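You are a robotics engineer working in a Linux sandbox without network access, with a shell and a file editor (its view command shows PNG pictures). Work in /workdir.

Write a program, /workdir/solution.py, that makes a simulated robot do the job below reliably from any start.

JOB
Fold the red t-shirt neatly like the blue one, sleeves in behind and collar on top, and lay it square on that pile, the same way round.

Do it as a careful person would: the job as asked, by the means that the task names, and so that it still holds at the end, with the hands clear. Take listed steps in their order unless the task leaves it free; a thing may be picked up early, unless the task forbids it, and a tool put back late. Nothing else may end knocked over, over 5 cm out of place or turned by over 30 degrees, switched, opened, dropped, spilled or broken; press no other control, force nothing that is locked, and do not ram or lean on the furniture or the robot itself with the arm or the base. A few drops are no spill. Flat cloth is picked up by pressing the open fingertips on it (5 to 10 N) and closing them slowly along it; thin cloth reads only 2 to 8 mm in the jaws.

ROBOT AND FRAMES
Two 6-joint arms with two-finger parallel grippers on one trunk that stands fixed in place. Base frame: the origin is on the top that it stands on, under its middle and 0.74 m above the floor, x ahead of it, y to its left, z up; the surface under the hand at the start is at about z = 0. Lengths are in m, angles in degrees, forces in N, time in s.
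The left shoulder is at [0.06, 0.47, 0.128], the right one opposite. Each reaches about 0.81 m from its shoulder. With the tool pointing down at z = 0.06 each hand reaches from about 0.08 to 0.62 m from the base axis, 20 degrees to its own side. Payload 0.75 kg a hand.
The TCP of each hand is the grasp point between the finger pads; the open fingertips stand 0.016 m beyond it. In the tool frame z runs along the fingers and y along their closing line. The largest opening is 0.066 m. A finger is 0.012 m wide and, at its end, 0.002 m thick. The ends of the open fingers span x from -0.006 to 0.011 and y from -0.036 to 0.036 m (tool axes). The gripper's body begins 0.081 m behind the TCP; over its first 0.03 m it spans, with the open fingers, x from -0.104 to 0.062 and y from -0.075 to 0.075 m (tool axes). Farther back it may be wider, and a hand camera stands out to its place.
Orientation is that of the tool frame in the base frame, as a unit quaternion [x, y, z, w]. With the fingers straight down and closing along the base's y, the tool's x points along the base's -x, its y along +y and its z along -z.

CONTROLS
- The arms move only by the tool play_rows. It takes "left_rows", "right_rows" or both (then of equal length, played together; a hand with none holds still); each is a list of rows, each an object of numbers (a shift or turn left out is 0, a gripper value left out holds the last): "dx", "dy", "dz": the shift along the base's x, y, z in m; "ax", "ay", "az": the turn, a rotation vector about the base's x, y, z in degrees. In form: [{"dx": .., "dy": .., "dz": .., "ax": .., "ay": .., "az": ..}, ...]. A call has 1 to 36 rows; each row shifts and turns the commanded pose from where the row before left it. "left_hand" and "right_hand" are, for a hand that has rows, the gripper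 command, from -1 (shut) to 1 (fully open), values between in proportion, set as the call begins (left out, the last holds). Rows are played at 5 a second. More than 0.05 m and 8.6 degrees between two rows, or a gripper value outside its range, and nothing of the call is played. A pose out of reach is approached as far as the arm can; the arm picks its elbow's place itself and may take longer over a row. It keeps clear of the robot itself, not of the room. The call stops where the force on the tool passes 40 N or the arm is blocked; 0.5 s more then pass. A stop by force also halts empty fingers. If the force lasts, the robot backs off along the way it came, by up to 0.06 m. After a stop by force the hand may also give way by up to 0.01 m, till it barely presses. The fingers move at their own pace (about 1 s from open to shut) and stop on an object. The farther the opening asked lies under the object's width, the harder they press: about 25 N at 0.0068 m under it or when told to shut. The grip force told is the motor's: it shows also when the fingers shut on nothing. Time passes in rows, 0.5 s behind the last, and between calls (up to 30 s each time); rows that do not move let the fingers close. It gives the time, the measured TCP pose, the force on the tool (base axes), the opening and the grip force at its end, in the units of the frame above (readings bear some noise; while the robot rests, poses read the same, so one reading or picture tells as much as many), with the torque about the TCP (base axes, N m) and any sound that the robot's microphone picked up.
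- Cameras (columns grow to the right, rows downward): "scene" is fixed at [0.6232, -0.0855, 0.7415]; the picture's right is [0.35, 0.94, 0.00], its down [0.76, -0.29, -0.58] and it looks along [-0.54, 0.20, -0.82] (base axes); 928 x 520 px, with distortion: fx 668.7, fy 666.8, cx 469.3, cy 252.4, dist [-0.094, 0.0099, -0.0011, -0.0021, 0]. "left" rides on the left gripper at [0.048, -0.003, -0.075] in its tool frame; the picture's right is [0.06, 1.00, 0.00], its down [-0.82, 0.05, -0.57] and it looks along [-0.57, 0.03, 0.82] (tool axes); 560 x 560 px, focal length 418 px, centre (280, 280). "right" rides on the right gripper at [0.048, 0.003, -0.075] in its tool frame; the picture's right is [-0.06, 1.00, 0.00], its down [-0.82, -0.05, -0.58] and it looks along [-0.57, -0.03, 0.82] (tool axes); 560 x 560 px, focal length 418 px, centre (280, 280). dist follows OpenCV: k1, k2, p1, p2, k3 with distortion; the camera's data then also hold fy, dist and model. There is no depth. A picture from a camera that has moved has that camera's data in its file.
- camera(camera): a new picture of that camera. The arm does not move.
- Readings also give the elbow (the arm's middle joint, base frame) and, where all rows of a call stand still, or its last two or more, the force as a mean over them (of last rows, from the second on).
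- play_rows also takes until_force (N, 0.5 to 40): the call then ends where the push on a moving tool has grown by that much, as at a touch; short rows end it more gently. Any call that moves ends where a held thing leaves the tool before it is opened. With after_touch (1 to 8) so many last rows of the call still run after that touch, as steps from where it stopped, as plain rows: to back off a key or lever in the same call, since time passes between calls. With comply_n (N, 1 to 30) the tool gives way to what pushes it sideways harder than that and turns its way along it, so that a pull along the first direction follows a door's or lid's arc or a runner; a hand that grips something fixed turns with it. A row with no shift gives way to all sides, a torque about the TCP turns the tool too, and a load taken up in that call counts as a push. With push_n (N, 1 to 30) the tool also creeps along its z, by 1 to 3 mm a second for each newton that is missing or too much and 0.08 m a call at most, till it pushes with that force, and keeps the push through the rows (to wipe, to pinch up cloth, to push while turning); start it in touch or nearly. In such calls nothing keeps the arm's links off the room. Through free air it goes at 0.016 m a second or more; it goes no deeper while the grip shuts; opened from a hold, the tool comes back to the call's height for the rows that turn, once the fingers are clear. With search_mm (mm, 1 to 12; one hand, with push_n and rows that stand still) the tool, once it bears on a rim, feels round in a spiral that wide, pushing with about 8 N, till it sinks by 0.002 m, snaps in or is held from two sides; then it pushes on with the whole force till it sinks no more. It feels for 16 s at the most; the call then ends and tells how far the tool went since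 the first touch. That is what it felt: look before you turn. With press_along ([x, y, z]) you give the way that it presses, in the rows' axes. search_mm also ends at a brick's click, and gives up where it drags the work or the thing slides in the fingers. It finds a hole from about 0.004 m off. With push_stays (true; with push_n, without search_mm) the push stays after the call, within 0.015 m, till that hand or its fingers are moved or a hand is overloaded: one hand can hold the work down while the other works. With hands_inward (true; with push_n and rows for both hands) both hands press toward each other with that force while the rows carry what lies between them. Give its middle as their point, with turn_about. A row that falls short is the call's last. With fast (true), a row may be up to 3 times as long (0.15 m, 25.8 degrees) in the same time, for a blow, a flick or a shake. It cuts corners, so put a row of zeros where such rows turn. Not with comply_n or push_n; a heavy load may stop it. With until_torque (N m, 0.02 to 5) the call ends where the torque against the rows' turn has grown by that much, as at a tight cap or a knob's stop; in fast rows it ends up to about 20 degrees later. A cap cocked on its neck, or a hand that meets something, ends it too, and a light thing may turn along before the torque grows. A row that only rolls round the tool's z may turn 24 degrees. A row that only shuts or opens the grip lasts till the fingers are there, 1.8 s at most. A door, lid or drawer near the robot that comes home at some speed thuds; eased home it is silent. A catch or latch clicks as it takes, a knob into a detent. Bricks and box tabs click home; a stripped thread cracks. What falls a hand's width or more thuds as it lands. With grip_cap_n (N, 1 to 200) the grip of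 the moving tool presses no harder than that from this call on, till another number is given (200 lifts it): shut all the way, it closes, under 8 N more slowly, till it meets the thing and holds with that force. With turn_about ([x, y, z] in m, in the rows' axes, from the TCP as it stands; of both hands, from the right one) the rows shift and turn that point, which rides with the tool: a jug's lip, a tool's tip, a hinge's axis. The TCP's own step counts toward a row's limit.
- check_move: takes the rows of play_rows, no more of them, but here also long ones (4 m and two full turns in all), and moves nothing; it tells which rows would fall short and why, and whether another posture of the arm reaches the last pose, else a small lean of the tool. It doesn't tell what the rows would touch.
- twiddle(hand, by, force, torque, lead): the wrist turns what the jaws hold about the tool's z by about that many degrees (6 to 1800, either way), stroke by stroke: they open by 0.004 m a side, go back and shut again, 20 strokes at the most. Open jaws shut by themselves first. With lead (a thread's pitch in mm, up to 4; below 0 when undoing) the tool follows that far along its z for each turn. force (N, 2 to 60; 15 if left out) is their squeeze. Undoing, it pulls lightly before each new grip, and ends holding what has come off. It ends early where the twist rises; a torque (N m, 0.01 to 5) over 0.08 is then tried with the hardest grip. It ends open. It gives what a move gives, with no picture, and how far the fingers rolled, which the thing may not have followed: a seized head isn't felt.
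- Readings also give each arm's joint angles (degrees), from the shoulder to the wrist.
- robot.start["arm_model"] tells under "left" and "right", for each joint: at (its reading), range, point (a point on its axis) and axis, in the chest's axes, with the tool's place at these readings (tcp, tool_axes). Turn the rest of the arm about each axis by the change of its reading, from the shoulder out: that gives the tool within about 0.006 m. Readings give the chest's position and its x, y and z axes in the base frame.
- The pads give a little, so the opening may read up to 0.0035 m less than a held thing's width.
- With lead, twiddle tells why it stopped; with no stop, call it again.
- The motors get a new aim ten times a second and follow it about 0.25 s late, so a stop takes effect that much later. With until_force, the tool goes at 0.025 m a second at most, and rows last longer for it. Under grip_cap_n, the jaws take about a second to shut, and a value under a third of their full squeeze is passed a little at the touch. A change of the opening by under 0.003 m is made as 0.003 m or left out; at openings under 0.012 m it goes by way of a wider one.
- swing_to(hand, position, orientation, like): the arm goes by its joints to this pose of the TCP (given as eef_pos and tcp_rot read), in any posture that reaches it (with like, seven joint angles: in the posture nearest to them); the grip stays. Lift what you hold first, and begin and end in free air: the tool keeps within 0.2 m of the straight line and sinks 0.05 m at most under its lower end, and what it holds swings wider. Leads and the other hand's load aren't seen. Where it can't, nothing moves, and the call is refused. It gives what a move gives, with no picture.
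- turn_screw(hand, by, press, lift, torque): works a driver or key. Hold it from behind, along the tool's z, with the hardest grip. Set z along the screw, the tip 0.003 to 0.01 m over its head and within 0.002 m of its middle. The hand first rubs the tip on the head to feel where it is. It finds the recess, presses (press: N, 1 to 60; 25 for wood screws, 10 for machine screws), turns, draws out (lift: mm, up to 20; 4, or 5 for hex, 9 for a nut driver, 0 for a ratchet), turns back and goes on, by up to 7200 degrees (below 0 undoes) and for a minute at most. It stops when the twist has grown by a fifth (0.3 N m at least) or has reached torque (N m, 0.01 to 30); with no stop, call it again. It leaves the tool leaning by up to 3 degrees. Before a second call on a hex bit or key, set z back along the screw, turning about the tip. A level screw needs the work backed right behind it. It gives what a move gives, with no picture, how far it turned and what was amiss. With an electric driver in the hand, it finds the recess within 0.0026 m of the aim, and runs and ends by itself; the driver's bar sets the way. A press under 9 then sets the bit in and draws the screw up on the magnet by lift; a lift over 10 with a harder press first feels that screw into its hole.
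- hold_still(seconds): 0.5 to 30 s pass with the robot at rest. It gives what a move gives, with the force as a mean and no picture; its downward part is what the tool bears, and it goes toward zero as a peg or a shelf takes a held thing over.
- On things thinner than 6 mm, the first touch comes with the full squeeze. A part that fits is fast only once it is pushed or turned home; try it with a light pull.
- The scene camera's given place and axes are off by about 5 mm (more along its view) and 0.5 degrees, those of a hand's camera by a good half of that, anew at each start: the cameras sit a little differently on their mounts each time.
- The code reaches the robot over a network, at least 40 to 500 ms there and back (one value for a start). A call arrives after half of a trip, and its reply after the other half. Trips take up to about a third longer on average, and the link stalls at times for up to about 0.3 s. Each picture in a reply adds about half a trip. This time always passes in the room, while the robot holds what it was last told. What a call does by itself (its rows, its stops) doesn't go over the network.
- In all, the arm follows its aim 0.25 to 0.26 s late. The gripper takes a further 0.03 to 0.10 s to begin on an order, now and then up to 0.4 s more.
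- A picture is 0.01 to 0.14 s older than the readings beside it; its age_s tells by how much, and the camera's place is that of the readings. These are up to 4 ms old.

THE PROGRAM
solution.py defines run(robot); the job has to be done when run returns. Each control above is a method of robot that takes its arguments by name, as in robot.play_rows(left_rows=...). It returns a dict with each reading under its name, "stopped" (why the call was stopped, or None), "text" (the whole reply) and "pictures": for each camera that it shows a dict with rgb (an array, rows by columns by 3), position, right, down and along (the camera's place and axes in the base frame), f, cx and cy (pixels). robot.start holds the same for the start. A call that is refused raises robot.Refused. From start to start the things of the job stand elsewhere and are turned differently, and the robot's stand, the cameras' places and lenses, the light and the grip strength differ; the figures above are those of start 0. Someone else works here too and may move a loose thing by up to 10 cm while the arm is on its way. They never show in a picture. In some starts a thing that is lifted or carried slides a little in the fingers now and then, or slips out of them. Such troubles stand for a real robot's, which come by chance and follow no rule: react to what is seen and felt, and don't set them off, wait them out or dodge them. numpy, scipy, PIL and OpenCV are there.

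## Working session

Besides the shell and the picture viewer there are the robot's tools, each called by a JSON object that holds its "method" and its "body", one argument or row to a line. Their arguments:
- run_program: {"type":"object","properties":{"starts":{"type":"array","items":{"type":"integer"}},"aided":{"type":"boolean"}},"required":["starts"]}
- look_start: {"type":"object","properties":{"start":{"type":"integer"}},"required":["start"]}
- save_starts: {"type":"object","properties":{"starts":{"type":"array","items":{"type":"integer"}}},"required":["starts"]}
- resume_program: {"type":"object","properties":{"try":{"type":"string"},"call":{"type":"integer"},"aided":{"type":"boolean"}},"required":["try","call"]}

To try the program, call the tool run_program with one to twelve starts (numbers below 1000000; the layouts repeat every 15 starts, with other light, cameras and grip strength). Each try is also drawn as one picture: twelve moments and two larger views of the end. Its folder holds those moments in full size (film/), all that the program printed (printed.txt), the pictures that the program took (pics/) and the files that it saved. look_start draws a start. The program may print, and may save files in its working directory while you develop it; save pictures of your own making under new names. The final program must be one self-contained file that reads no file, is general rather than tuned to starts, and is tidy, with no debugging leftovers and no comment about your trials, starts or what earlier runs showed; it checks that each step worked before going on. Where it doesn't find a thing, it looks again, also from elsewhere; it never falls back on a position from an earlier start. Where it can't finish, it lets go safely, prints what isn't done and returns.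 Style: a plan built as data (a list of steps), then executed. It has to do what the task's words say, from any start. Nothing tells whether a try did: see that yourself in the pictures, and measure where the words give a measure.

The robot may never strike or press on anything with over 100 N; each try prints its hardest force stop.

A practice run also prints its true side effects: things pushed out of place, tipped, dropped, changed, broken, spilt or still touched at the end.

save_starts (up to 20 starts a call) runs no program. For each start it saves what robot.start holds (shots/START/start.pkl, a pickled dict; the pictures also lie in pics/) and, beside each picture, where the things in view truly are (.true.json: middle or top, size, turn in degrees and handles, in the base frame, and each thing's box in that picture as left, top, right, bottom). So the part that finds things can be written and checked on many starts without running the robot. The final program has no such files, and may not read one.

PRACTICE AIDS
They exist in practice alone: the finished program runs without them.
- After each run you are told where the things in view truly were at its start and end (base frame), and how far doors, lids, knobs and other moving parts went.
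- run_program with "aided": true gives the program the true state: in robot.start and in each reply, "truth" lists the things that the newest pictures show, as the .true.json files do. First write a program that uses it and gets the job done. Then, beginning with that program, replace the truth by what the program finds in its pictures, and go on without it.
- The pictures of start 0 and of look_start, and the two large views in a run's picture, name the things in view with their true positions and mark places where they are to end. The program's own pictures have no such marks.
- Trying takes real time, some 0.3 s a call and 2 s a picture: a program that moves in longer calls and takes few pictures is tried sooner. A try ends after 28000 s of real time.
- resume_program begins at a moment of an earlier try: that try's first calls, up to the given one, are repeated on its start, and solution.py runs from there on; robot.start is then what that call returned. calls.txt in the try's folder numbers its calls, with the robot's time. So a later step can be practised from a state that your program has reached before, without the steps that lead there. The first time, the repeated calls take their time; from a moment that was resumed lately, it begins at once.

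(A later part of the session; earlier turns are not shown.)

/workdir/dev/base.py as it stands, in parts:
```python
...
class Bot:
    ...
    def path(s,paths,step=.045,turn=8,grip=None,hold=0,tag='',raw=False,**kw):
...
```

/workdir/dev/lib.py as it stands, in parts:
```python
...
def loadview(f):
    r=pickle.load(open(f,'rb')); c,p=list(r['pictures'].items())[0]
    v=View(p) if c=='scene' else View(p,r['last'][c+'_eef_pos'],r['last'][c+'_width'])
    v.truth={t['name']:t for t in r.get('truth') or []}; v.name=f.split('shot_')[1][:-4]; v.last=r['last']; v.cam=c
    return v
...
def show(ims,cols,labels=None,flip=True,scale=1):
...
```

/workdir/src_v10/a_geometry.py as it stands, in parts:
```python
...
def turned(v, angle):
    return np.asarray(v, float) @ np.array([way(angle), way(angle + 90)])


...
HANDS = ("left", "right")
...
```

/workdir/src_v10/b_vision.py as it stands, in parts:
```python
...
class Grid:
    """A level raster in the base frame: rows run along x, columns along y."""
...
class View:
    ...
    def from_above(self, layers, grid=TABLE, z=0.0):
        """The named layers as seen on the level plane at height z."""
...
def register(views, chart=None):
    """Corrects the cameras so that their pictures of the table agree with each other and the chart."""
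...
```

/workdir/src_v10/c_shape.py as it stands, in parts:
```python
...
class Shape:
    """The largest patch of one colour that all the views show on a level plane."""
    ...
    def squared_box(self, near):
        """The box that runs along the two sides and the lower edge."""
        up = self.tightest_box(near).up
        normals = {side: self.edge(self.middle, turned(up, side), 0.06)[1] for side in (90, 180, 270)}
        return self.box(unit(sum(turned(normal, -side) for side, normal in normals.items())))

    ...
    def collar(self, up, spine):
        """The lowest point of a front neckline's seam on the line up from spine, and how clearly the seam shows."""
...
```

View /workdir/pics/m.png

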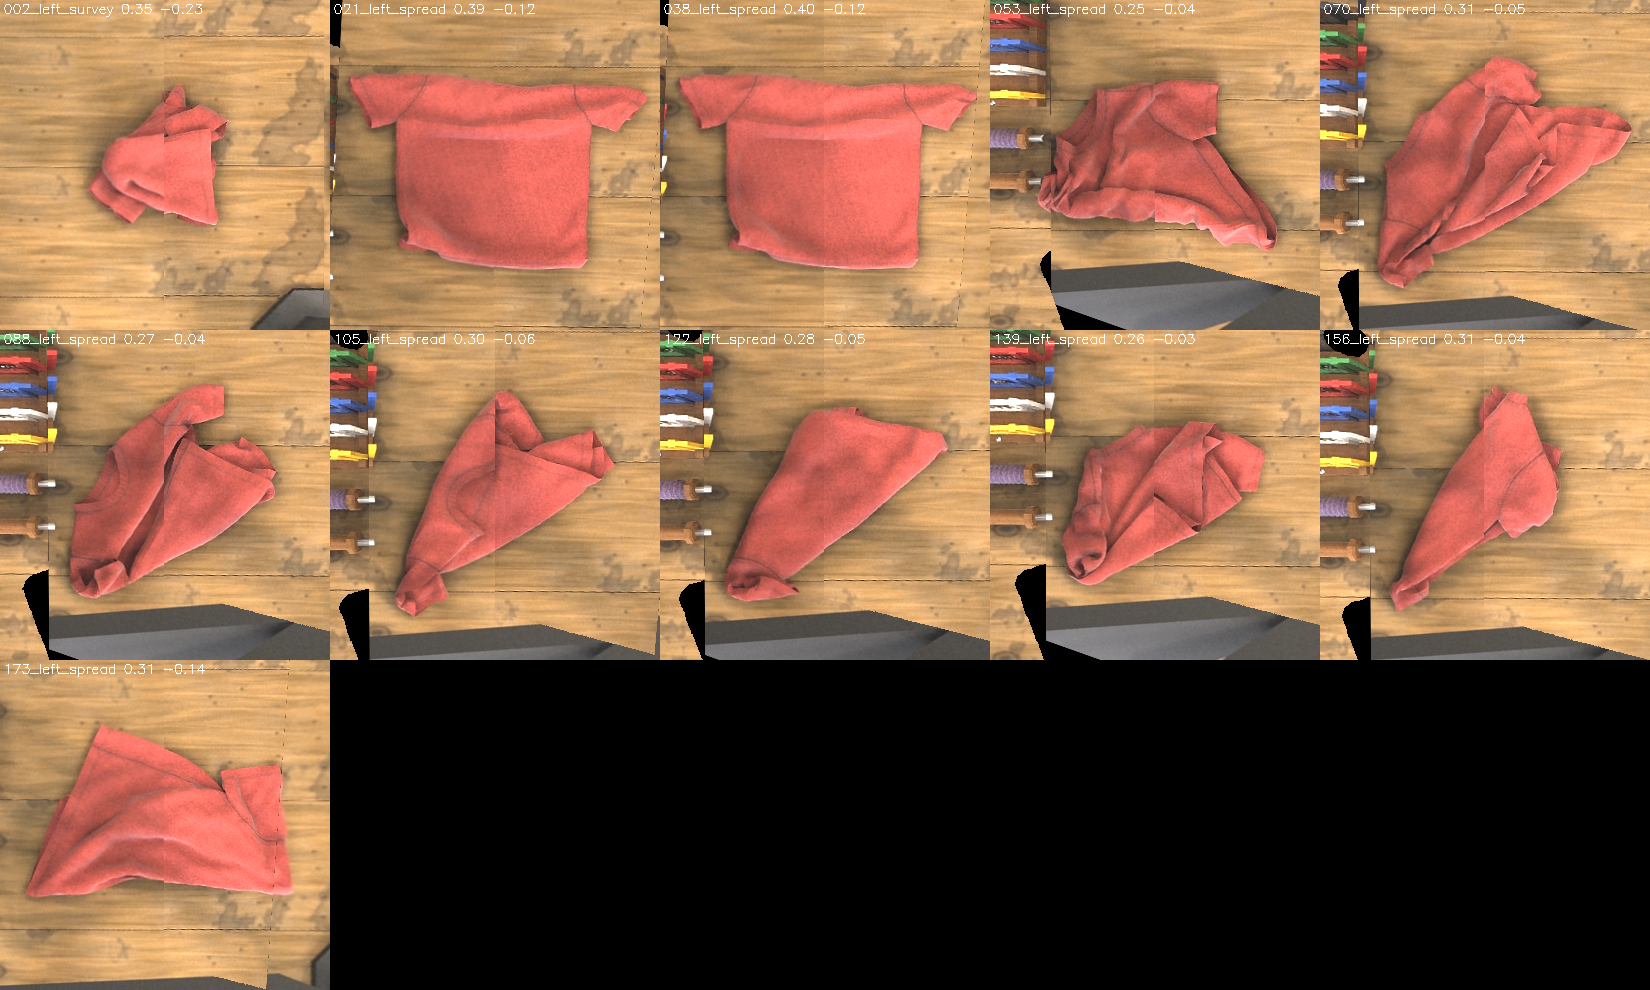

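```bash
cd /workdir/dev && for r in 026 027 028 029; do for d in ../runs/${r}_start*; do [ -f $d/log.txt ] && grep -h "spread hem" $d/log.txt | head -1 | cut -c1-200 | sed "s|^|${d##*/} |"; done; done; cat > land3.py <<'EOF'
from lib import *
ims=[];lab=[]
run=int(sys.argv[1]); SS=sys.argv[2].split(',')
for tag in ('foldacross','slideaside'):
  for s in SS:
    D=f'/workdir/runs/{run:03d}_start{s}'
    W=[loadview(sorted(glob.glob(D+f'/shot_*_{h}_{tag}.pkl'))[-1]) for h in HANDS]; register(W)
    S=Shape(W,'red',.015); c=S.middle; b=S.squared_box(X); col,cl=S.collar(b.up,b.middle)
    g=Grid(c-.125,c+.125,.25/360)
    A=[v.from_above(('rgb',),g,.015)[0] for v in W]; ims.append(np.where((g.xy[...,1]>c[1])[...,None],A[0],A[1])*1.35)
    lab.append(f'{s} {tag} %.0fx%.0f c%.0f'%(1000*b.length,1000*b.width,1000*(col-b.middle)@turned(b.up,90)))
show(ims,len(SS),lab)
EOF
python3 land3.py 30 108,110,112,127,131; for s in 108 110 131; do grep "slideaside #" ../runs/030_start$s/log.txt | sed -n 4,7p | cut -c1-200; done
```

```text
027_start26 [384] spread hem [0.24  0.136] [-1.    -0.015] 0.005 0.290 (([-0.005 -1.   ] 0.003) ([-0.035  0.999] 0.005)) 0.094
027_start41 [381] spread hem [0.238 0.141] [-1.   -0.03] 0.003 0.289 (([-0.017 -1.   ] 0.002) ([-0.081  0.997] 0.004)) 0.094
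027_start60 [382] spread hem [ 0.26  -0.054] [-0.998 -0.059] 0.002 0.292 (([ 0.035 -0.999] 0.003) ([-0.066  0.998] 0.010)) 0.092
027_start63 [379] spread hem [ 0.239 -0.118] [-0.999 -0.032] 0.004 0.286 (([-0.052 -0.999] 0.007) ([-0.107  0.994] 0.003)) 0.094
027_start65 [375] spread hem [ 0.242 -0.129] [-1.   -0.03] 0.004 0.287 (([ 0.007 -1.   ] 0.003) ([-0.054  0.999] 0.004)) 0.091
027_start67 [353] spread hem [ 0.237 -0.128] [-0.999 -0.035] 0.007 0.280 (([ 0.026 -1.   ] 0.003) ([-0.136  0.991] 0.014)) 0.089
027_start71 [369] spread hem [0.261 0.142] [-0.994 -0.106] 0.004 0.288 (([ 0.03 -1.  ] 0.008) ([-0.119  0.993] 0.005)) 0.089
027_start74 [424] spread hem [ 0.253 -0.099] [-1.    -0.005] 0.003 0.285 (([-0.004 -1.   ] 0.003) ([-0.  1.] 0.004)) 0.087
027_start78 [352] spread hem [ 0.245 -0.128] [-0.999 -0.042] 0.003 0.287 (([ 0.02 -1.  ] 0.003) ([-0.077  0.997] 0.004)) 0.089
027_start80 [396] spread hem [ 0.242 -0.124] [-1.    -0.012] 0.005 0.287 (([-0.01 -1.  ] 0.003) ([-0.079  0.997] 0.004)) 0.090
027_start82 [387] spread hem [ 0.241 -0.121] [-0.998 -0.057] 0.005 0.287 (([-0.056 -0.998] 0.004) ([-0.039  0.999] 0.004)) 0.090
027_start86 [305] spread hem [0.257 0.14 ] [-0.998 -0.069] 0.004 0.292 (([ 0.042 -0.999] 0.006) ([-0.111  0.994] 0.005)) 0.094
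029_start101 [784] spread hem [0.178 0.083] [-0.751  0.66 ] 0.083 0.321 (([-0.417 -0.909] 0.038) ([0.361 0.932] 0.038)) 0.053
029_start108 [317] spread hem [ 0.245 -0.125] [-0.999 -0.044] 0.002 0.289 (([ 0.042 -0.999] 0.005) ([-0.051  0.999] 0.003)) 0.092
029_start110 [306] spread hem [ 0.25  -0.123] [-1.    -0.017] 0.003 0.287 (([-0.009 -1.   ] 0.006) ([-0.031  1.   ] 0.002)) 0.088
029_start112 [281] spread hem [ 0.231 -0.11 ] [-0.998 -0.062] 0.003 0.288 (([-0.051 -0.999] 0.014) ([-0.084  0.996] 0.004)) 0.094
029_start116 [303] spread hem [0.24  0.141] [-1.    -0.022] 0.003 0.290 (([-0.022 -1.   ] 0.004) ([-0.058  0.998] 0.004)) 0.094
029_start123 [249] spread hem [ 0.247 -0.114] [-0.999 -0.037] 0.006 0.289 (([ 0.044 -0.999] 0.005) ([-0.099  0.995] 0.004)) 0.089
029_start125 [249] spread hem [ 0.24  -0.125] [-0.999 -0.037] 0.003 0.291 (([-0.012 -1.   ] 0.005) ([-0.066  0.998] 0.003)) 0.090
029_start127 [281] spread hem [ 0.24  -0.116] [-1.    0.02] 0.009 0.282 (([-0.051 -0.999] 0.004) ([-0.  1.] 0.015)) 0.089
029_start131 [370] spread hem [0.239 0.142] [-1.    -0.022] 0.004 0.290 (([-0.022 -1.   ] 0.002) ([-0.031  1.   ] 0.003)) 0.092
029_start93 [294] spread hem [ 0.242 -0.126] [-1.   -0.03] 0.003 0.288 (([-0.01 -1.  ] 0.006) ([-0.072  0.997] 0.004)) 0.092
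029_start95 [334] spread hem [ 0.237 -0.125] [-1.    -0.005] 0.005 0.289 (([-0.073 -0.997] 0.008) ([0.028 1.   ] 0.004)) 0.090
029_start97 [312] spread hem [ 0.243 -0.125] [-0.999 -0.035] 0.004 0.289 (([ 0.032 -0.999] 0.003) ([-0.05   0.999] 0.002)) 0.089
[1972] slideaside #108 t198 l [ 0.427 -0.036  0.013] [-43  12 -25] e [ 0  0 -1] F [ 2 -1  6] w20.3 r [ 0.429 -0.13   0.012] [33  1 14] e [ 0  0 -1] F [1 1 6] w19.5 
[2041] slideaside #109 t201 l [ 0.531 -0.051  0.013] [-46  24 -28] e [-14 -11  -1] F [-7  5  5] w20.2 r [ 0.536 -0.149  0.01 ] [32  3  1] e [-9  9 -3] F [-9 -3  5] w19.5 
[2073] slideaside #110 t205 l [0.316 0.138 0.473] [ 75   7 -75] e [18  4 -6] F [ 3 -3  2] w65.7 r [ 0.373 -0.187  0.463] [-84   9  61] e [15 -4 -8] F [2 2 2] w66.0 
[2091] slideaside #106 t214 l [ 0.418 -0.021  0.009] [-53   9 -25] e [ 0  0 -1] F [ 2 -1  6] w20.1 r [ 0.419 -0.114  0.011] [33  1 16] e [ 0  0 -1] F [-1  1  5] w20.4 
[2172] slideaside #107 t218 l [ 0.527 -0.051  0.01 ] [-53  24 -26] e [-11  -8   0] F [-7  5  5] w20.2 r [ 0.534 -0.148  0.009] [35  2  2] e [-10  11  -3] F [-9 -2  6] w19.6 
[2203] slideaside #108 t222 l [0.32  0.136 0.467] [ 69   8 -73] e [16  3 -5] F [ 3 -2  2] w66.0 r [ 0.374 -0.191  0.467] [-79   8  62] e [15 -8 -6] F [4 1 3] w65.8 
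[2124] slideaside #108 t199 l [0.433 0.119 0.012] [-34  -2 -14] e [-1 -1  1] F [-3  3  6] w20.5 r [0.438 0.016 0.017] [39 10 27] e [0 0 0] F [0 0 6] w19.5 
[2183] slideaside #109 t202 l [0.535 0.127 0.01 ] [-37   1  -4] e [-10 -13  -2] F [-8  3  5] w20.0 r [0.529 0.016 0.015] [39 20 24] e [-17  14  -1] F [-8 -6  5] w19.5 
[2208] slideaside #110 t205 l [0.365 0.185 0.465] [ 78   5 -63] e [17 10 -7] F [ 4 -2  4] w65.5 r [ 0.331 -0.154  0.481] [-79   7  76] e [20 -8 -7] F [4 2 3] w66.0 
```

View /workdir/pics/m.png

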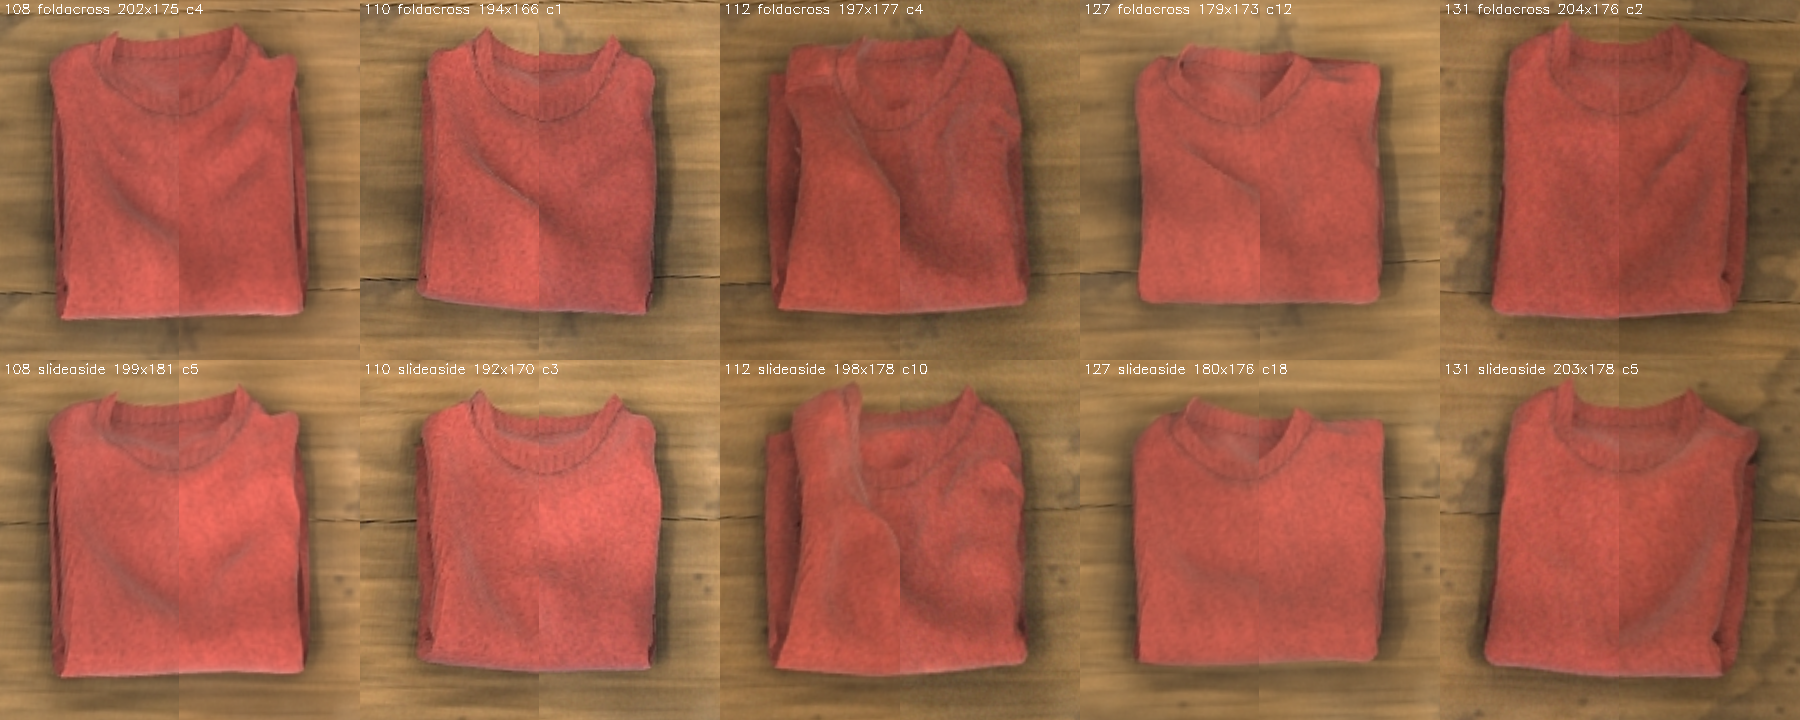

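```bash
cd /workdir/dev && for s in 112 108; do grep -E "foldacross|turnlengthwise (neat|cal)" ../runs/030_start$s/log.txt | cut -c1-210; done; ls ../runs/030_start112/ | grep -E "foldacross|turnlength|second"; cat > /tmp/v.py <<'EOF'
import sys; sys.path.insert(0,'/workdir/dev')
from lib import *
ims=[];lab=[]
for D in ('030_start112','029_start112','030_start108'):
  D='/workdir/runs/'+D
  for tag in ('foldfirstside','foldsecondside','turnlengthwise','foldacross'):
    W=[loadview(sorted(glob.glob(D+f'/shot_*_{h}_{tag}.pkl'))[-1]) for h in HANDS]; register(W)
    S=Shape(W,'red',.01); c=S.middle
    g=Grid(c-.22,c+.22,.44/440)
    A=[v.from_above(('rgb',),g,.01)[0] for v in W]; ims.append(np.where((g.xy[...,1]>c[1])[...,None],A[0],A[1])*1.45); lab.append(D[-12:]+tag)
show(ims,4,lab)
EOF
python3 /tmp/v.py
```

```text
[1196] turnlengthwise neat [ 0.284 -0.107] -87.409 (0.388 0.177) fill 0.927
[1425] turnlengthwise cal [-0.   0.   0.1  1.4 -0.7  2.6] [-0.3 -0.  -0.   3.1 -2.2  2.6] res [ 0.2 -0.  -0.1 -0.2 -0.5  0. ]
[1425] turnlengthwise cal [-0.   0.   0.1  1.4 -0.7  2.6] [-0.3 -0.  -0.1  3.1 -2.2  2.6] res [ 0.1  0.1 -0.3 -0.2  0.  -0.6]
[1425] turnlengthwise neat [ 0.317 -0.07 ] 180.000 (0.392 0.178) fill 0.917
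[1425] foldacross begin
[1425] foldacross neat [ 0.317 -0.07 ] 180.000 (0.392 0.178) fill 0.917
[1433] foldacross #84 t162 l [0.149 0.005 0.16 ] [-86   0 -24] e [-2  8  1] F [-2  6 -2] w45.5 r [ 0.156 -0.147  0.165] [94  2 22] e [-3 -6 11] F [0 1 3] w45.5 
[1435] foldacross #85 t163 l [ 0.153 -0.009  0.065] [-87   1 -27] e [ 1 -4  5] F [-1  0  1] w45.5 r [ 0.155 -0.14   0.055] [96  3 24] e [-1  0 -1] F [0 1 2] w45.5 
[1437] foldacross moved 0.000
[1439] foldacross moved 0.000
[1450] foldacross #88 t165 l [ 0.153 -0.003  0.011] [-86   1 -27] e [0 1 1] F [ 0 -1  2] w45.5 r [ 0.149 -0.138  0.007] [97  1 25] e [-3  0  1] F [0 2 2] w45.5 
[1468] foldacross #89 t166 l [ 0.153 -0.005  0.007] [-86   1 -27] e [ 0 -2 -4] F [0 2 7] w45.5 r [ 0.151 -0.136  0.001] [96  1 26] e [ 2  2 -6] F [-1 -2  9] w45.5 
[1486] foldacross #90 t168 l [ 0.153 -0.005  0.007] [-86   1 -27] e [0 0 0] F [-1  1  8] w45.5 r [ 0.153 -0.138  0.001] [97  1 23] e [ 0 -1  0] F [-1 -1  6] w45.5 
[1577] foldacross #91 t173 l [ 0.157 -0.005  0.008] [-86   2 -28] e [ 4 -1  1] F [1 2 8] w3.6 r [ 0.155 -0.137  0.001] [96  1 24] e [2 0 0] F [ 0 -1  7] w6.6 
[1581] foldacross aside 0.011 [0.045 0.999]
[1619] foldacross #93 t176 l [0.278 0.004 0.117] [-87  -2 -26] e [ -6   4 -12] F [-3  4 -1] w3.3 r [ 0.28  -0.139  0.113] [95 -1 22] e [ -7  -3 -10] F [-3 -2 -1] w3.3 
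[1673] foldacross #94 t178 l [0.473 0.002 0.022] [-93 -10 -28] e [-2 -4  3] F [-4  3  2] w3.6 r [ 0.474 -0.125  0.014] [ 94 -28  20] e [-1  4  2] F [-9 -5  2] w3.3 
[1714] foldacross #95 t180 l [0.475 0.003 0.011] [-93  -9 -28] e [  1   1 -11] F [ 6 -6  2] w19.8 r [ 0.475 -0.126  0.012] [ 94 -28  20] e [ 2 -1 -1] F [-5 -2  0] w20.1 
[1742] foldacross #96 t181 l [0.522 0.014 0.075] [-93  -1 -36] e [ -3   1 -15] F [ 2 -2 -2] w20.1 r [ 0.524 -0.135  0.073] [ 94 -16  29] e [  0   0 -16] F [ 4  0 -1] w20.1 
[1755] foldacross #97 t185 l [0.283 0.109 0.498] [ 78   2 -70] e [13 -6 20] F [1 0 0] w66.0 r [ 0.329 -0.146  0.471] [-79   3  54] e [15  1 11] F [-1  0 -3] w65.7 
[1760] foldacross cal [ 0.   0.1  0.1  1.3 -0.7  2.7] [-0.3 -0.  -0.1  3.1 -2.2  2.6] res [ 0.4 -0.   0.  -0.3 -0.  -0.6]
[1760] foldacross cal [ 0.   0.1  0.1  1.3 -0.7  2.7] [-0.3 -0.  -0.1  3.1 -2.2  2.6] res [ 0.4  0.3  0.  -0.4 -0.8  0.1]
[1760] foldacross neat [ 0.424 -0.063] 0.687 (0.198 0.178) fill 0.902
[1360] turnlengthwise neat [ 0.277 -0.127] -88.409 (0.391 0.173) fill 0.925
[1601] turnlengthwise cal [ 0.2  0.   0.1 -0.4  0.6  2.9] [-0.6 -0.1 -0.1  1.2  0.5 -3.4] res [ 0.2 -0.1 -0.1  0.1 -0.4 -0.7]
[1601] turnlengthwise cal [ 0.3  0.   0.1 -0.4  0.6  2.9] [-0.5 -0.1 -0.1  1.2  0.5 -3.4] res [ 0.3  0.3 -0.1  0.7 -0.1 -0.9]
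[1602] turnlengthwise neat [ 0.32  -0.085] -178.500 (0.397 0.170) fill 0.924
[1602] foldacross begin
[1602] foldacross neat [ 0.32  -0.085] -178.500 (0.397 0.170) fill 0.924
[1610] foldacross #87 t166 l [ 0.15  -0.021  0.16 ] [-85   2 -27] e [-1  8 -2] F [-1  5 -1] w45.9 r [ 0.153 -0.152  0.169] [89  1 27] e [-3 -2 10] F [1 1 3] w46.0 
[1612] foldacross #88 t168 l [ 0.152 -0.031  0.07 ] [-86   3 -28] e [ 1 -1  8] F [ 1 -2  2] w45.9 r [ 0.155 -0.151  0.058] [90  1 27] e [ 0 -1 -1] F [0 1 2] w46.0 
[1613] foldacross moved 0.000
[1615] foldacross moved 0.000
[1622] foldacross #91 t170 l [ 0.152 -0.031  0.011] [-87   3 -27] e [ 0 -1 -1] F [-1 -1  3] w45.9 r [ 0.157 -0.15   0.009] [90  2 27] e [ 1  0 -1] F [1 1 2] w46.0 
[1641] foldacross #92 t171 l [ 0.152 -0.034  0.008] [-87   3 -28] e [ 0 -2 -3] F [0 1 7] w45.9 r [ 0.157 -0.147  0.005] [90  2 28] e [ 0  3 -4] F [ 0 -1  9] w46.0 
[1661] foldacross #93 t172 l [ 0.152 -0.034  0.008] [-87   3 -28] e [0 0 0] F [0 2 8] w45.9 r [ 0.156 -0.148  0.005] [90  2 27] e [ 0 -1  0] F [0 0 6] w46.1 
[1747] foldacross #94 t178 l [ 0.155 -0.035  0.008] [-87   4 -29] e [ 3 -1  1] F [ 1 -1  8] w7.2 r [ 0.159 -0.148  0.006] [90  2 27] e [3 0 1] F [1 0 8] w3.4 
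[1751] foldacross aside 0.004 [0.028 1.   ]
[1794] foldacross #96 t180 l [ 0.279 -0.019  0.118] [-86   0 -28] e [ -9   4 -13] F [-3  3 -1] w3.5 r [ 0.281 -0.149  0.119] [89 -2 27] e [-10  -4  -9] F [-3 -2 -1] w3.2 
[1852] foldacross #97 t182 l [ 0.479 -0.017  0.021] [-93  -2 -28] e [-2 -3  4] F [-1  1  3] w3.5 r [ 0.484 -0.131  0.015] [ 89 -26  23] e [2 3 3] F [-8 -3  5] w3.4 
[1878] foldacross #98 t184 l [ 0.479 -0.016  0.018] [-93  -2 -27] e [ 0  1 -2] F [-4  4  1] w20.4 r [ 0.485 -0.133  0.011] [ 89 -27  23] e [ 0 -1 -4] F [-9 -4  1] w20.4 
[1906] foldacross #99 t185 l [ 0.531 -0.002  0.078] [-92   6 -35] e [  2   2 -20] F [ 7 -6 -1] w20.5 r [ 0.535 -0.141  0.073] [ 89 -15  31] e [  1  -1 -18] F [ 3  2 -1] w20.4 
[1913] foldacross #100 t188 l [0.279 0.108 0.495] [ 78   5 -70] e [10 -6 16] F [ 0  0 -2] w66.0 r [ 0.347 -0.154  0.481] [-84   4  57] e [15  3 10] F [ 0 -1 -2] w66.0 
[1918] foldacross cal [ 0.3  0.1  0.1 -0.5  0.6  3. ] [-0.6 -0.1 -0.1  1.2  0.5 -3.4] res [ 0.4 -0.1 -0.  -0.5 -0.1 -0.3]
[1919] foldacross cal [ 0.3  0.1  0.1 -0.5  0.6  3. ] [-0.5 -0.1 -0.1  1.2  0.5 -3.4] res [ 1.2 -0.1  0.2 -0.3 -0.7  0.5]
[1919] foldacross neat [ 0.428 -0.082] 1.459 (0.201 0.175) fill 0.915
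shot_055_left_nearfoldsecondside.pkl
shot_056_right_nearfoldsecondside.pkl
shot_067_left_foldsecondside.pkl
shot_068_right_foldsecondside.pkl
shot_071_left_nearturnlengthwise.pkl
shot_072_right_nearturnlengthwise.pkl
shot_081_left_turnlengthwise.pkl
shot_082_right_turnlengthwise.pkl
shot_083_scene_foldacross.pkl
shot_086_left_nearfoldacross.pkl
shot_087_right_nearfoldacross.pkl
shot_092_scene_foldacross.pkl
shot_098_left_foldacross.pkl
shot_099_right_foldacross.pkl
```

View /workdir/pics/m.png

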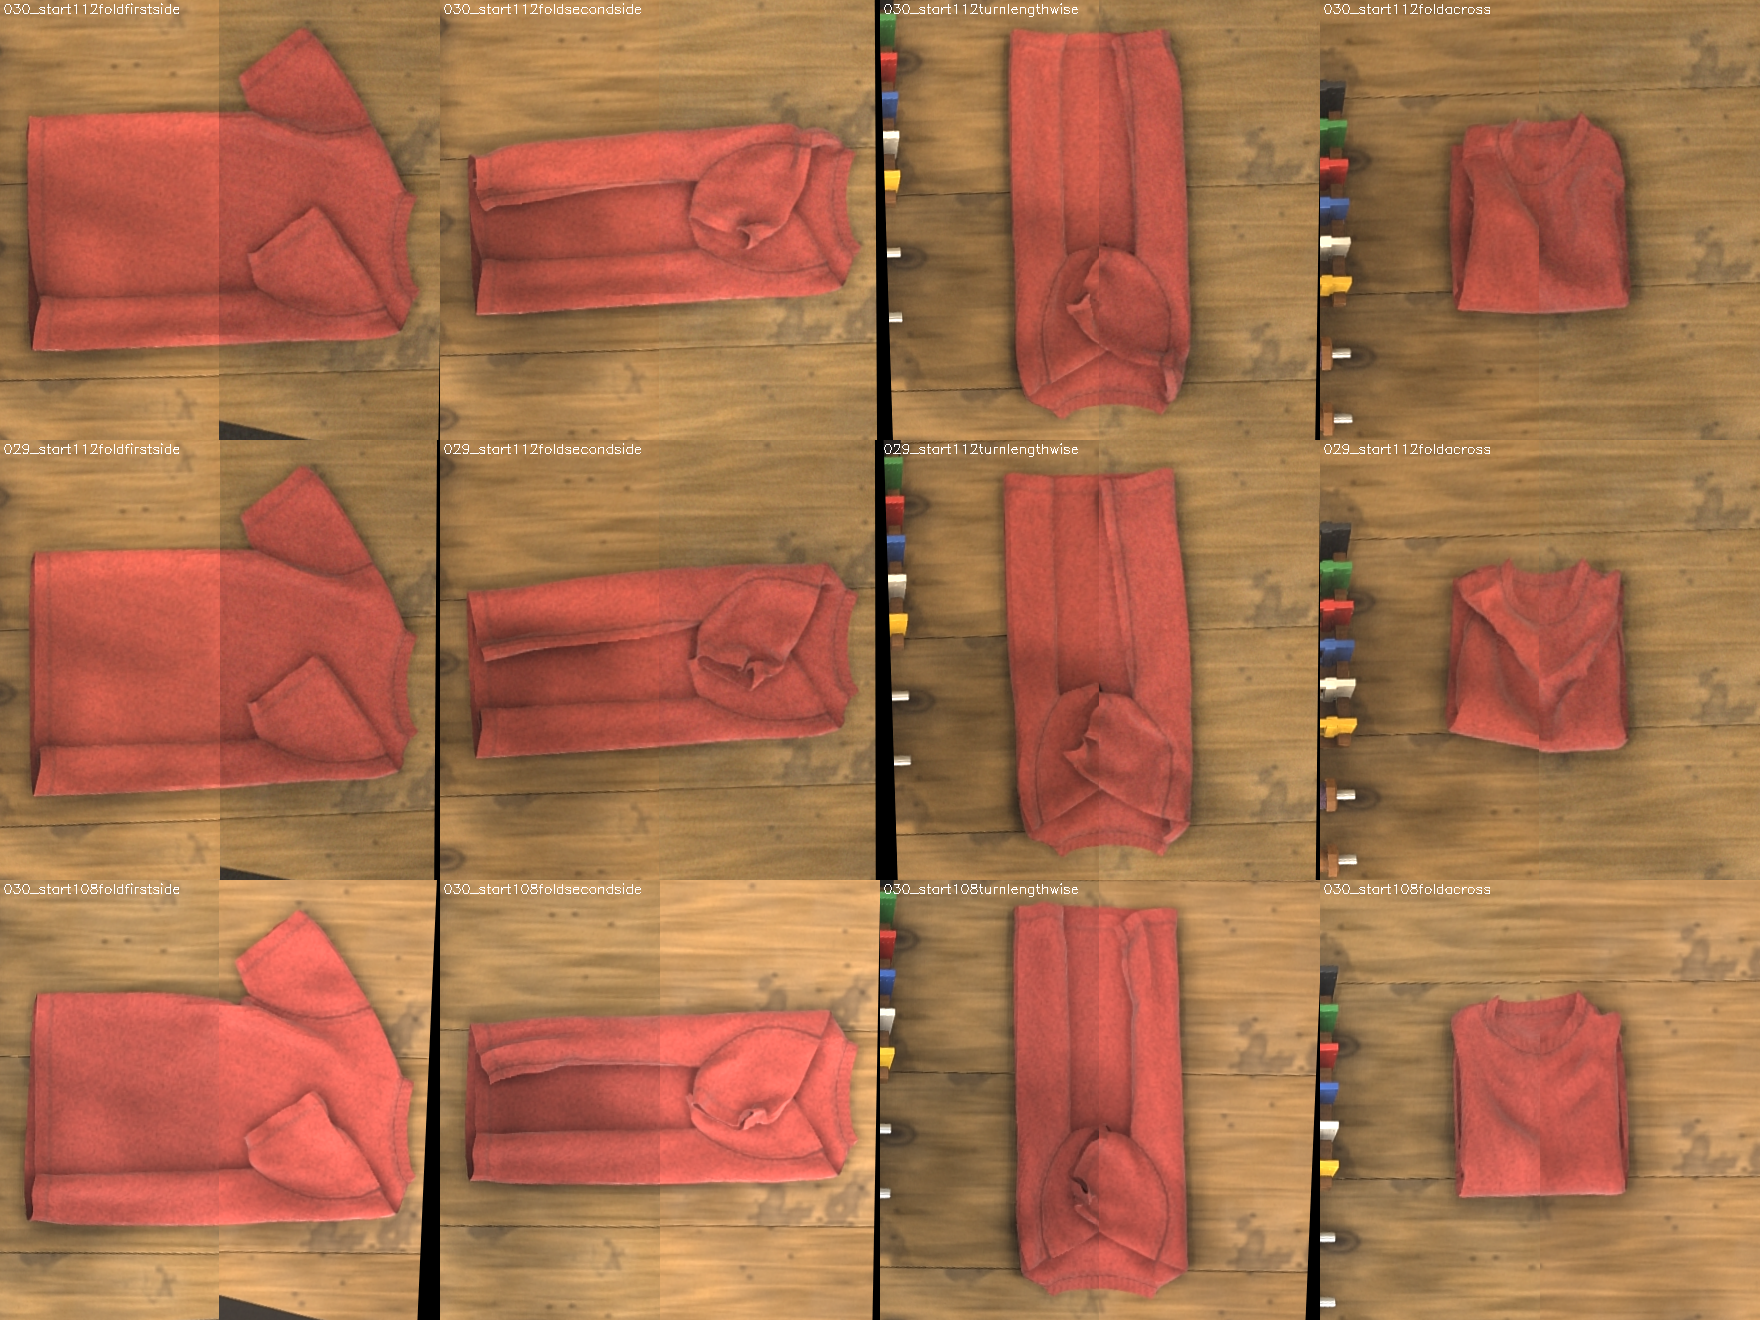

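```bash
cd /workdir/dev && for s in 93 95 97 108 110 112 116 123 125 127 131; do echo -n "$s "; grep -h "foldacross #" ../runs/029_start$s/log.txt | tail -4 | head -2 | awk '{printf "%s | ", $0}' | sed -E 's/\[[0-9]+\] foldacross #[0-9]+ t[0-9]+//g; s/ +/ /g; s/F \[[^]]*\]//g' | cut -c1-330; echo; done; cat > /tmp/v.py <<'EOF'
import sys; sys.path.insert(0,'/workdir/dev')
from lib import *
ims=[];lab=[]
for D in ('029_start112','029_start108','029_start123'):
  D='/workdir/runs/'+D
  for f in sorted(glob.glob(D+f'/shot_*_scene_foldacross.pkl'))[-4:]:
    v=loadview(f); c=np.array([.41,-.07])
    g=Grid(c-.15,c+.15,.3/440)
    ims.append(v.from_above(('rgb',),g,.015)[0]*1.3); lab.append(D[-12:]+v.name)
show(ims,4,lab)
EOF
python3 /tmp/v.py
```

```text
93  l [ 0.473 -0.018 0.019] [-94 -5 -27] e [-1 -3 3]  w4.0 r [ 0.48 -0.137 0.013] [ 88 -27 23] e [0 3 1]  w3.5 | l [ 0.473 -0.017 0.011] [-93 -4 -27] e [ 1 0 -8]  w20.0 r [ 0.48 -0.137 0.014] [ 88 -27 23] e [0 0 0]  w19.5 | 

95  l [ 0.47 -0.025 0.011] [-100 -3 -28] e [0 0 0]  w2.8 r [ 0.478 -0.143 0.014] [ 91 -26 19] e [1 3 0]  w3.9 | l [ 0.471 -0.026 0.011] [-100 -3 -29] e [1 0 0]  w19.9 r [ 0.478 -0.143 0.014] [ 91 -26 19] e [0 0 0]  w19.9 | 

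97  l [ 0.477 -0.014 0.019] [-90 -8 -31] e [ 1 -4 1]  w3.3 r [ 0.479 -0.13 0.012] [ 97 -28 20] e [1 1 1]  w3.3 | l [ 0.479 -0.014 0.013] [-90 -7 -32] e [ 2 0 -6]  w20.2 r [ 0.482 -0.13 0.007] [ 96 -27 21] e [ 3 0 -5]  w20.2 | 

108  l [ 0.472 -0.019 0.017] [-101 -4 -27] e [-3 -2 0]  w3.2 r [ 0.48 -0.132 0.016] [ 96 -28 20] e [3 4 4]  w3.1 | l [ 0.473 -0.02 0.018] [-101 -3 -28] e [ 1 -1 1]  w20.3 r [ 0.48 -0.133 0.007] [ 95 -28 21] e [ 0 -1 -9]  w20.0 | 

110  l [ 0.476 -0.028 0.014] [-108 -3 -28] e [ 0 -2 4]  w3.2 r [ 0.479 -0.132 0.015] [ 98 -29 21] e [0 5 2]  w4.2 | l [ 0.477 -0.028 0.007] [-108 -3 -29] e [ 2 0 -7]  w20.1 r [ 0.479 -0.133 0.01 ] [ 98 -28 21] e [ 0 0 -5]  w19.9 | 

112  l [0.473 0.003 0.021] [-100 -10 -27] e [-2 -2 2]  w3.0 r [ 0.476 -0.128 0.015] [103 -26 18] e [-1 2 3]  w5.0 | l [0.475 0.003 0.012] [-100 -9 -28] e [ 2 0 -9]  w19.8 r [ 0.478 -0.127 0.009] [103 -26 19] e [ 2 0 -6]  w19.8 | 

116  l [0.484 0.129 0.021] [-100 -27 -24] e [-1 -1 0]  w2.9 r [0.484 0.014 0.024] [96 -8 33] e [-2 3 1]  w3.2 | l [0.484 0.128 0.022] [-100 -27 -24] e [ 0 -1 1]  w20.0 r [0.488 0.015 0.021] [95 -7 34] e [ 4 1 -4]  w20.3 | 

123  l [0.481 0. 0.017] [-97 -10 -35] e [ 2 -3 2]  w3.2 r [ 0.482 -0.111 0.016] [ 96 -23 21] e [0 4 2]  w4.7 | l [0.482 0. 0.016] [-97 -10 -35] e [ 1 0 -1]  w20.2 r [ 0.484 -0.111 0.015] [ 96 -22 21] e [ 2 -1 -1]  w19.8 | 

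125  l [ 0.47 -0.015 0.012] [-104 -12 -36] e [ 1 -4 2]  w3.9 r [ 0.476 -0.127 0.013] [ 98 -25 17] e [3 3 1]  w3.6 | l [ 0.471 -0.013 0.01 ] [-104 -12 -36] e [ 2 2 -2]  w19.8 r [ 0.477 -0.126 0.013] [ 98 -25 17] e [0 0 0]  w19.5 | 

127  l [ 0.474 -0.008 0.023] [-96 -10 -34] e [-2 -3 4]  w3.4 r [ 0.479 -0.13 0.012] [103 -25 16] e [0 4 1]  w2.7 | l [ 0.474 -0.007 0.02 ] [-96 -10 -34] e [ 1 1 -3]  w20.5 r [ 0.482 -0.131 0.005] [103 -24 17] e [ 3 -1 -7]  w19.8 | 

131  l [0.477 0.124 0.022] [-98 -28 -21] e [ 1 -2 3]  w3.0 r [0.476 0. 0.03 ] [ 93 -12 36] e [0 7 7]  w3.7 | l [0.477 0.124 0.017] [-98 -27 -22] e [ 0 -1 -6]  w19.8 r [ 0.477 -0.001 0.028] [ 93 -12 36] e [ 1 -1 -2]  w19.8 | 
```

View /workdir/pics/m.png

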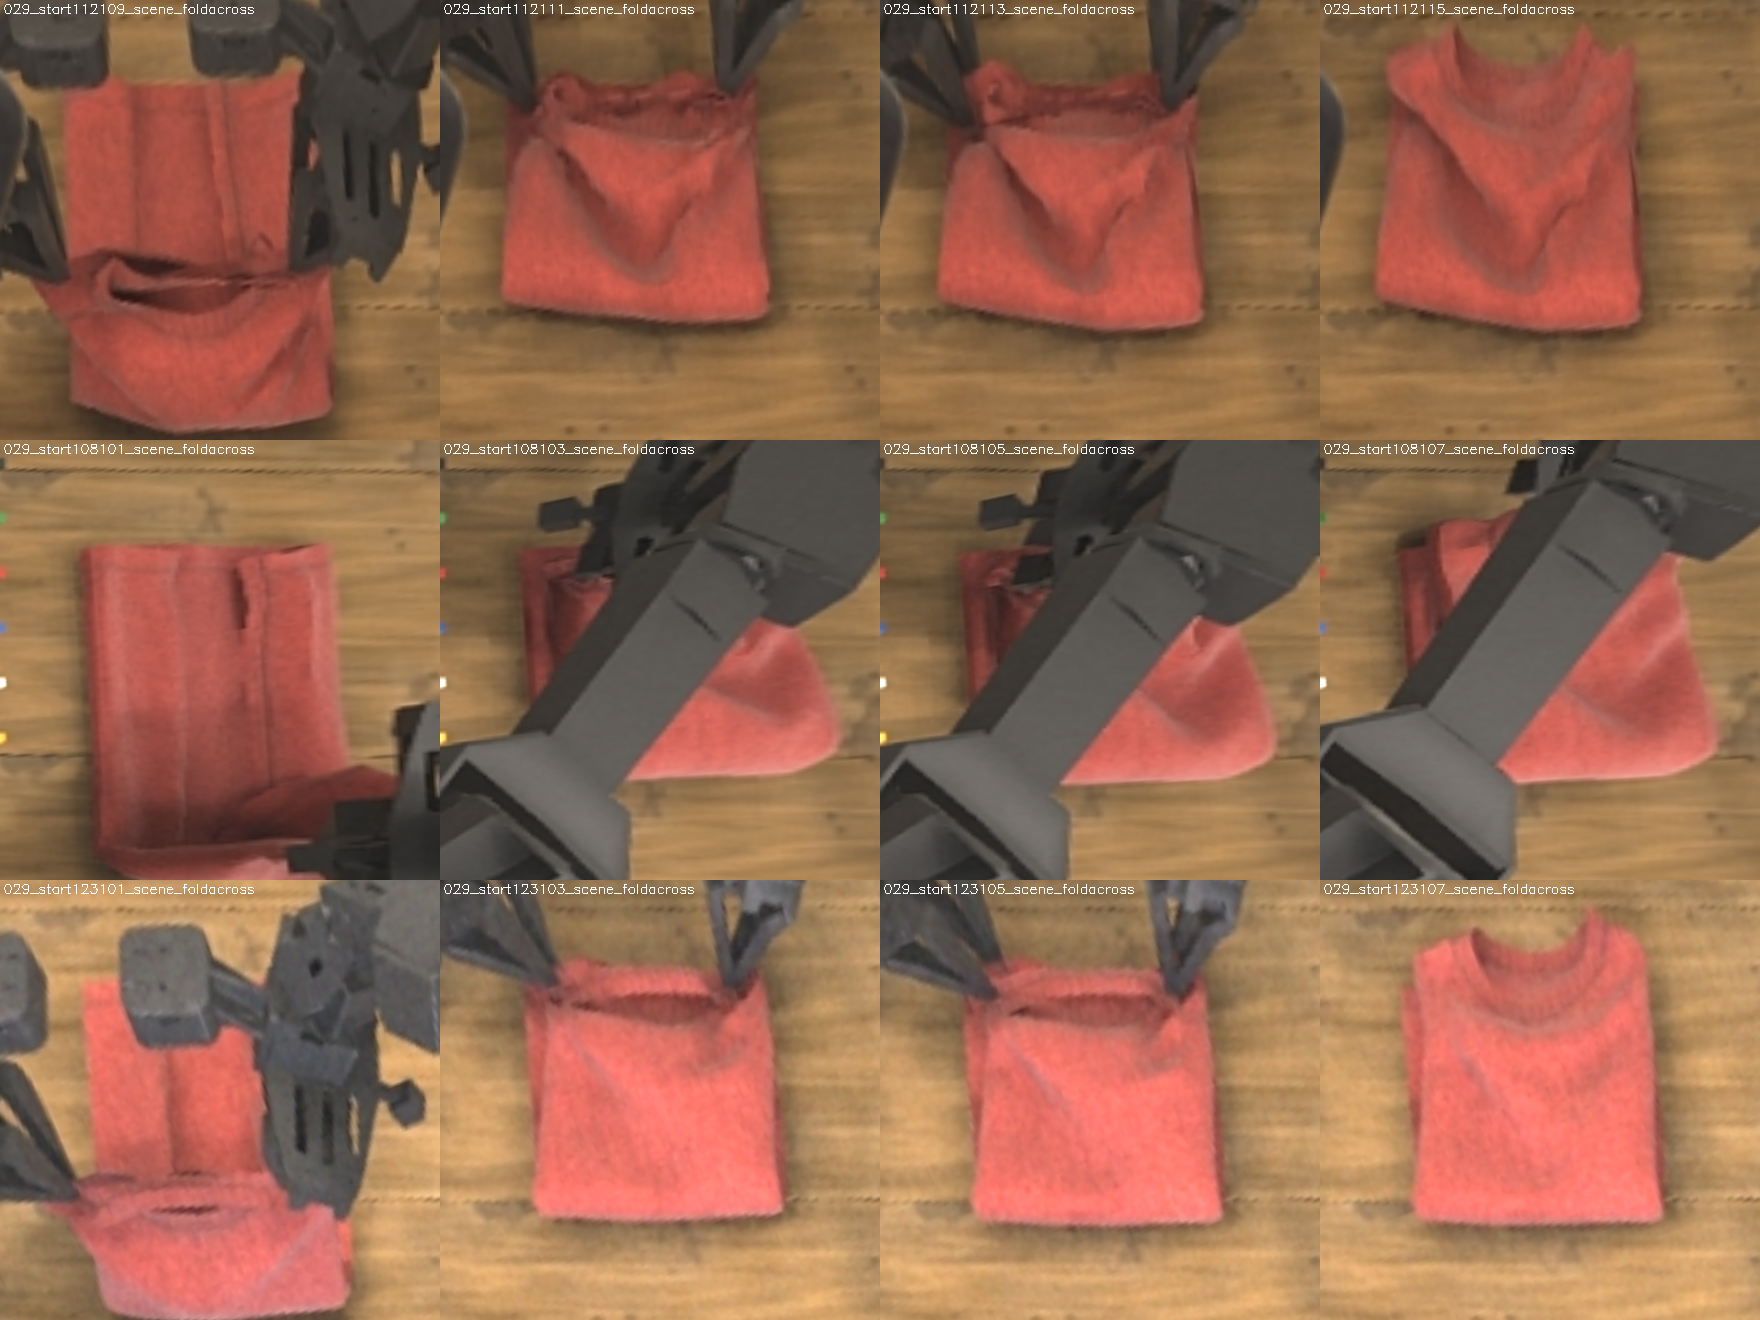

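```bash
cd /workdir/dev && cat > rec2.py <<'EOF'
from lib import *
ims=[];lab=[]
for s in sys.argv[2].split(','):
  D=f'/workdir/runs/{int(sys.argv[1]):03d}_start{s}'; n=0
  for f in sorted(glob.glob(f'{D}/shot_*_left_*.pkl')):
    if 'near' in f or not any(t in f for t in ('spread','layflat')) or n==9: continue
    g=glob.glob(f'{D}/shot_%03d_right_*.pkl'%(int(f.split('shot_')[1].split('_')[0])+1))
    if not g: continue
    W=[loadview(x) for x in (f,g[0])]; register(W); S=Shape(W,'red',.008); c=S.middle; G=Grid(c-.23,c+.23,.46/215)
    A=[v.from_above(('rgb','clear'),G,.008) for v in W]; m=((G.xy[...,1]>c[1])&A[0][1])|~A[1][1]
    ims.append((np.where(m[...,None],A[0][0],A[1][0])*1.3)[:214,:214]); lab.append(s+' '+W[0].name[:3]+W[0].name[8:]); n+=1
  while len(ims)%9: ims.append(ims[0]*0); lab.append('')
show(ims,9,lab)
EOF
python3 rec2.py 30 41,60,63,65,67,71
```

```text
(no output)
```

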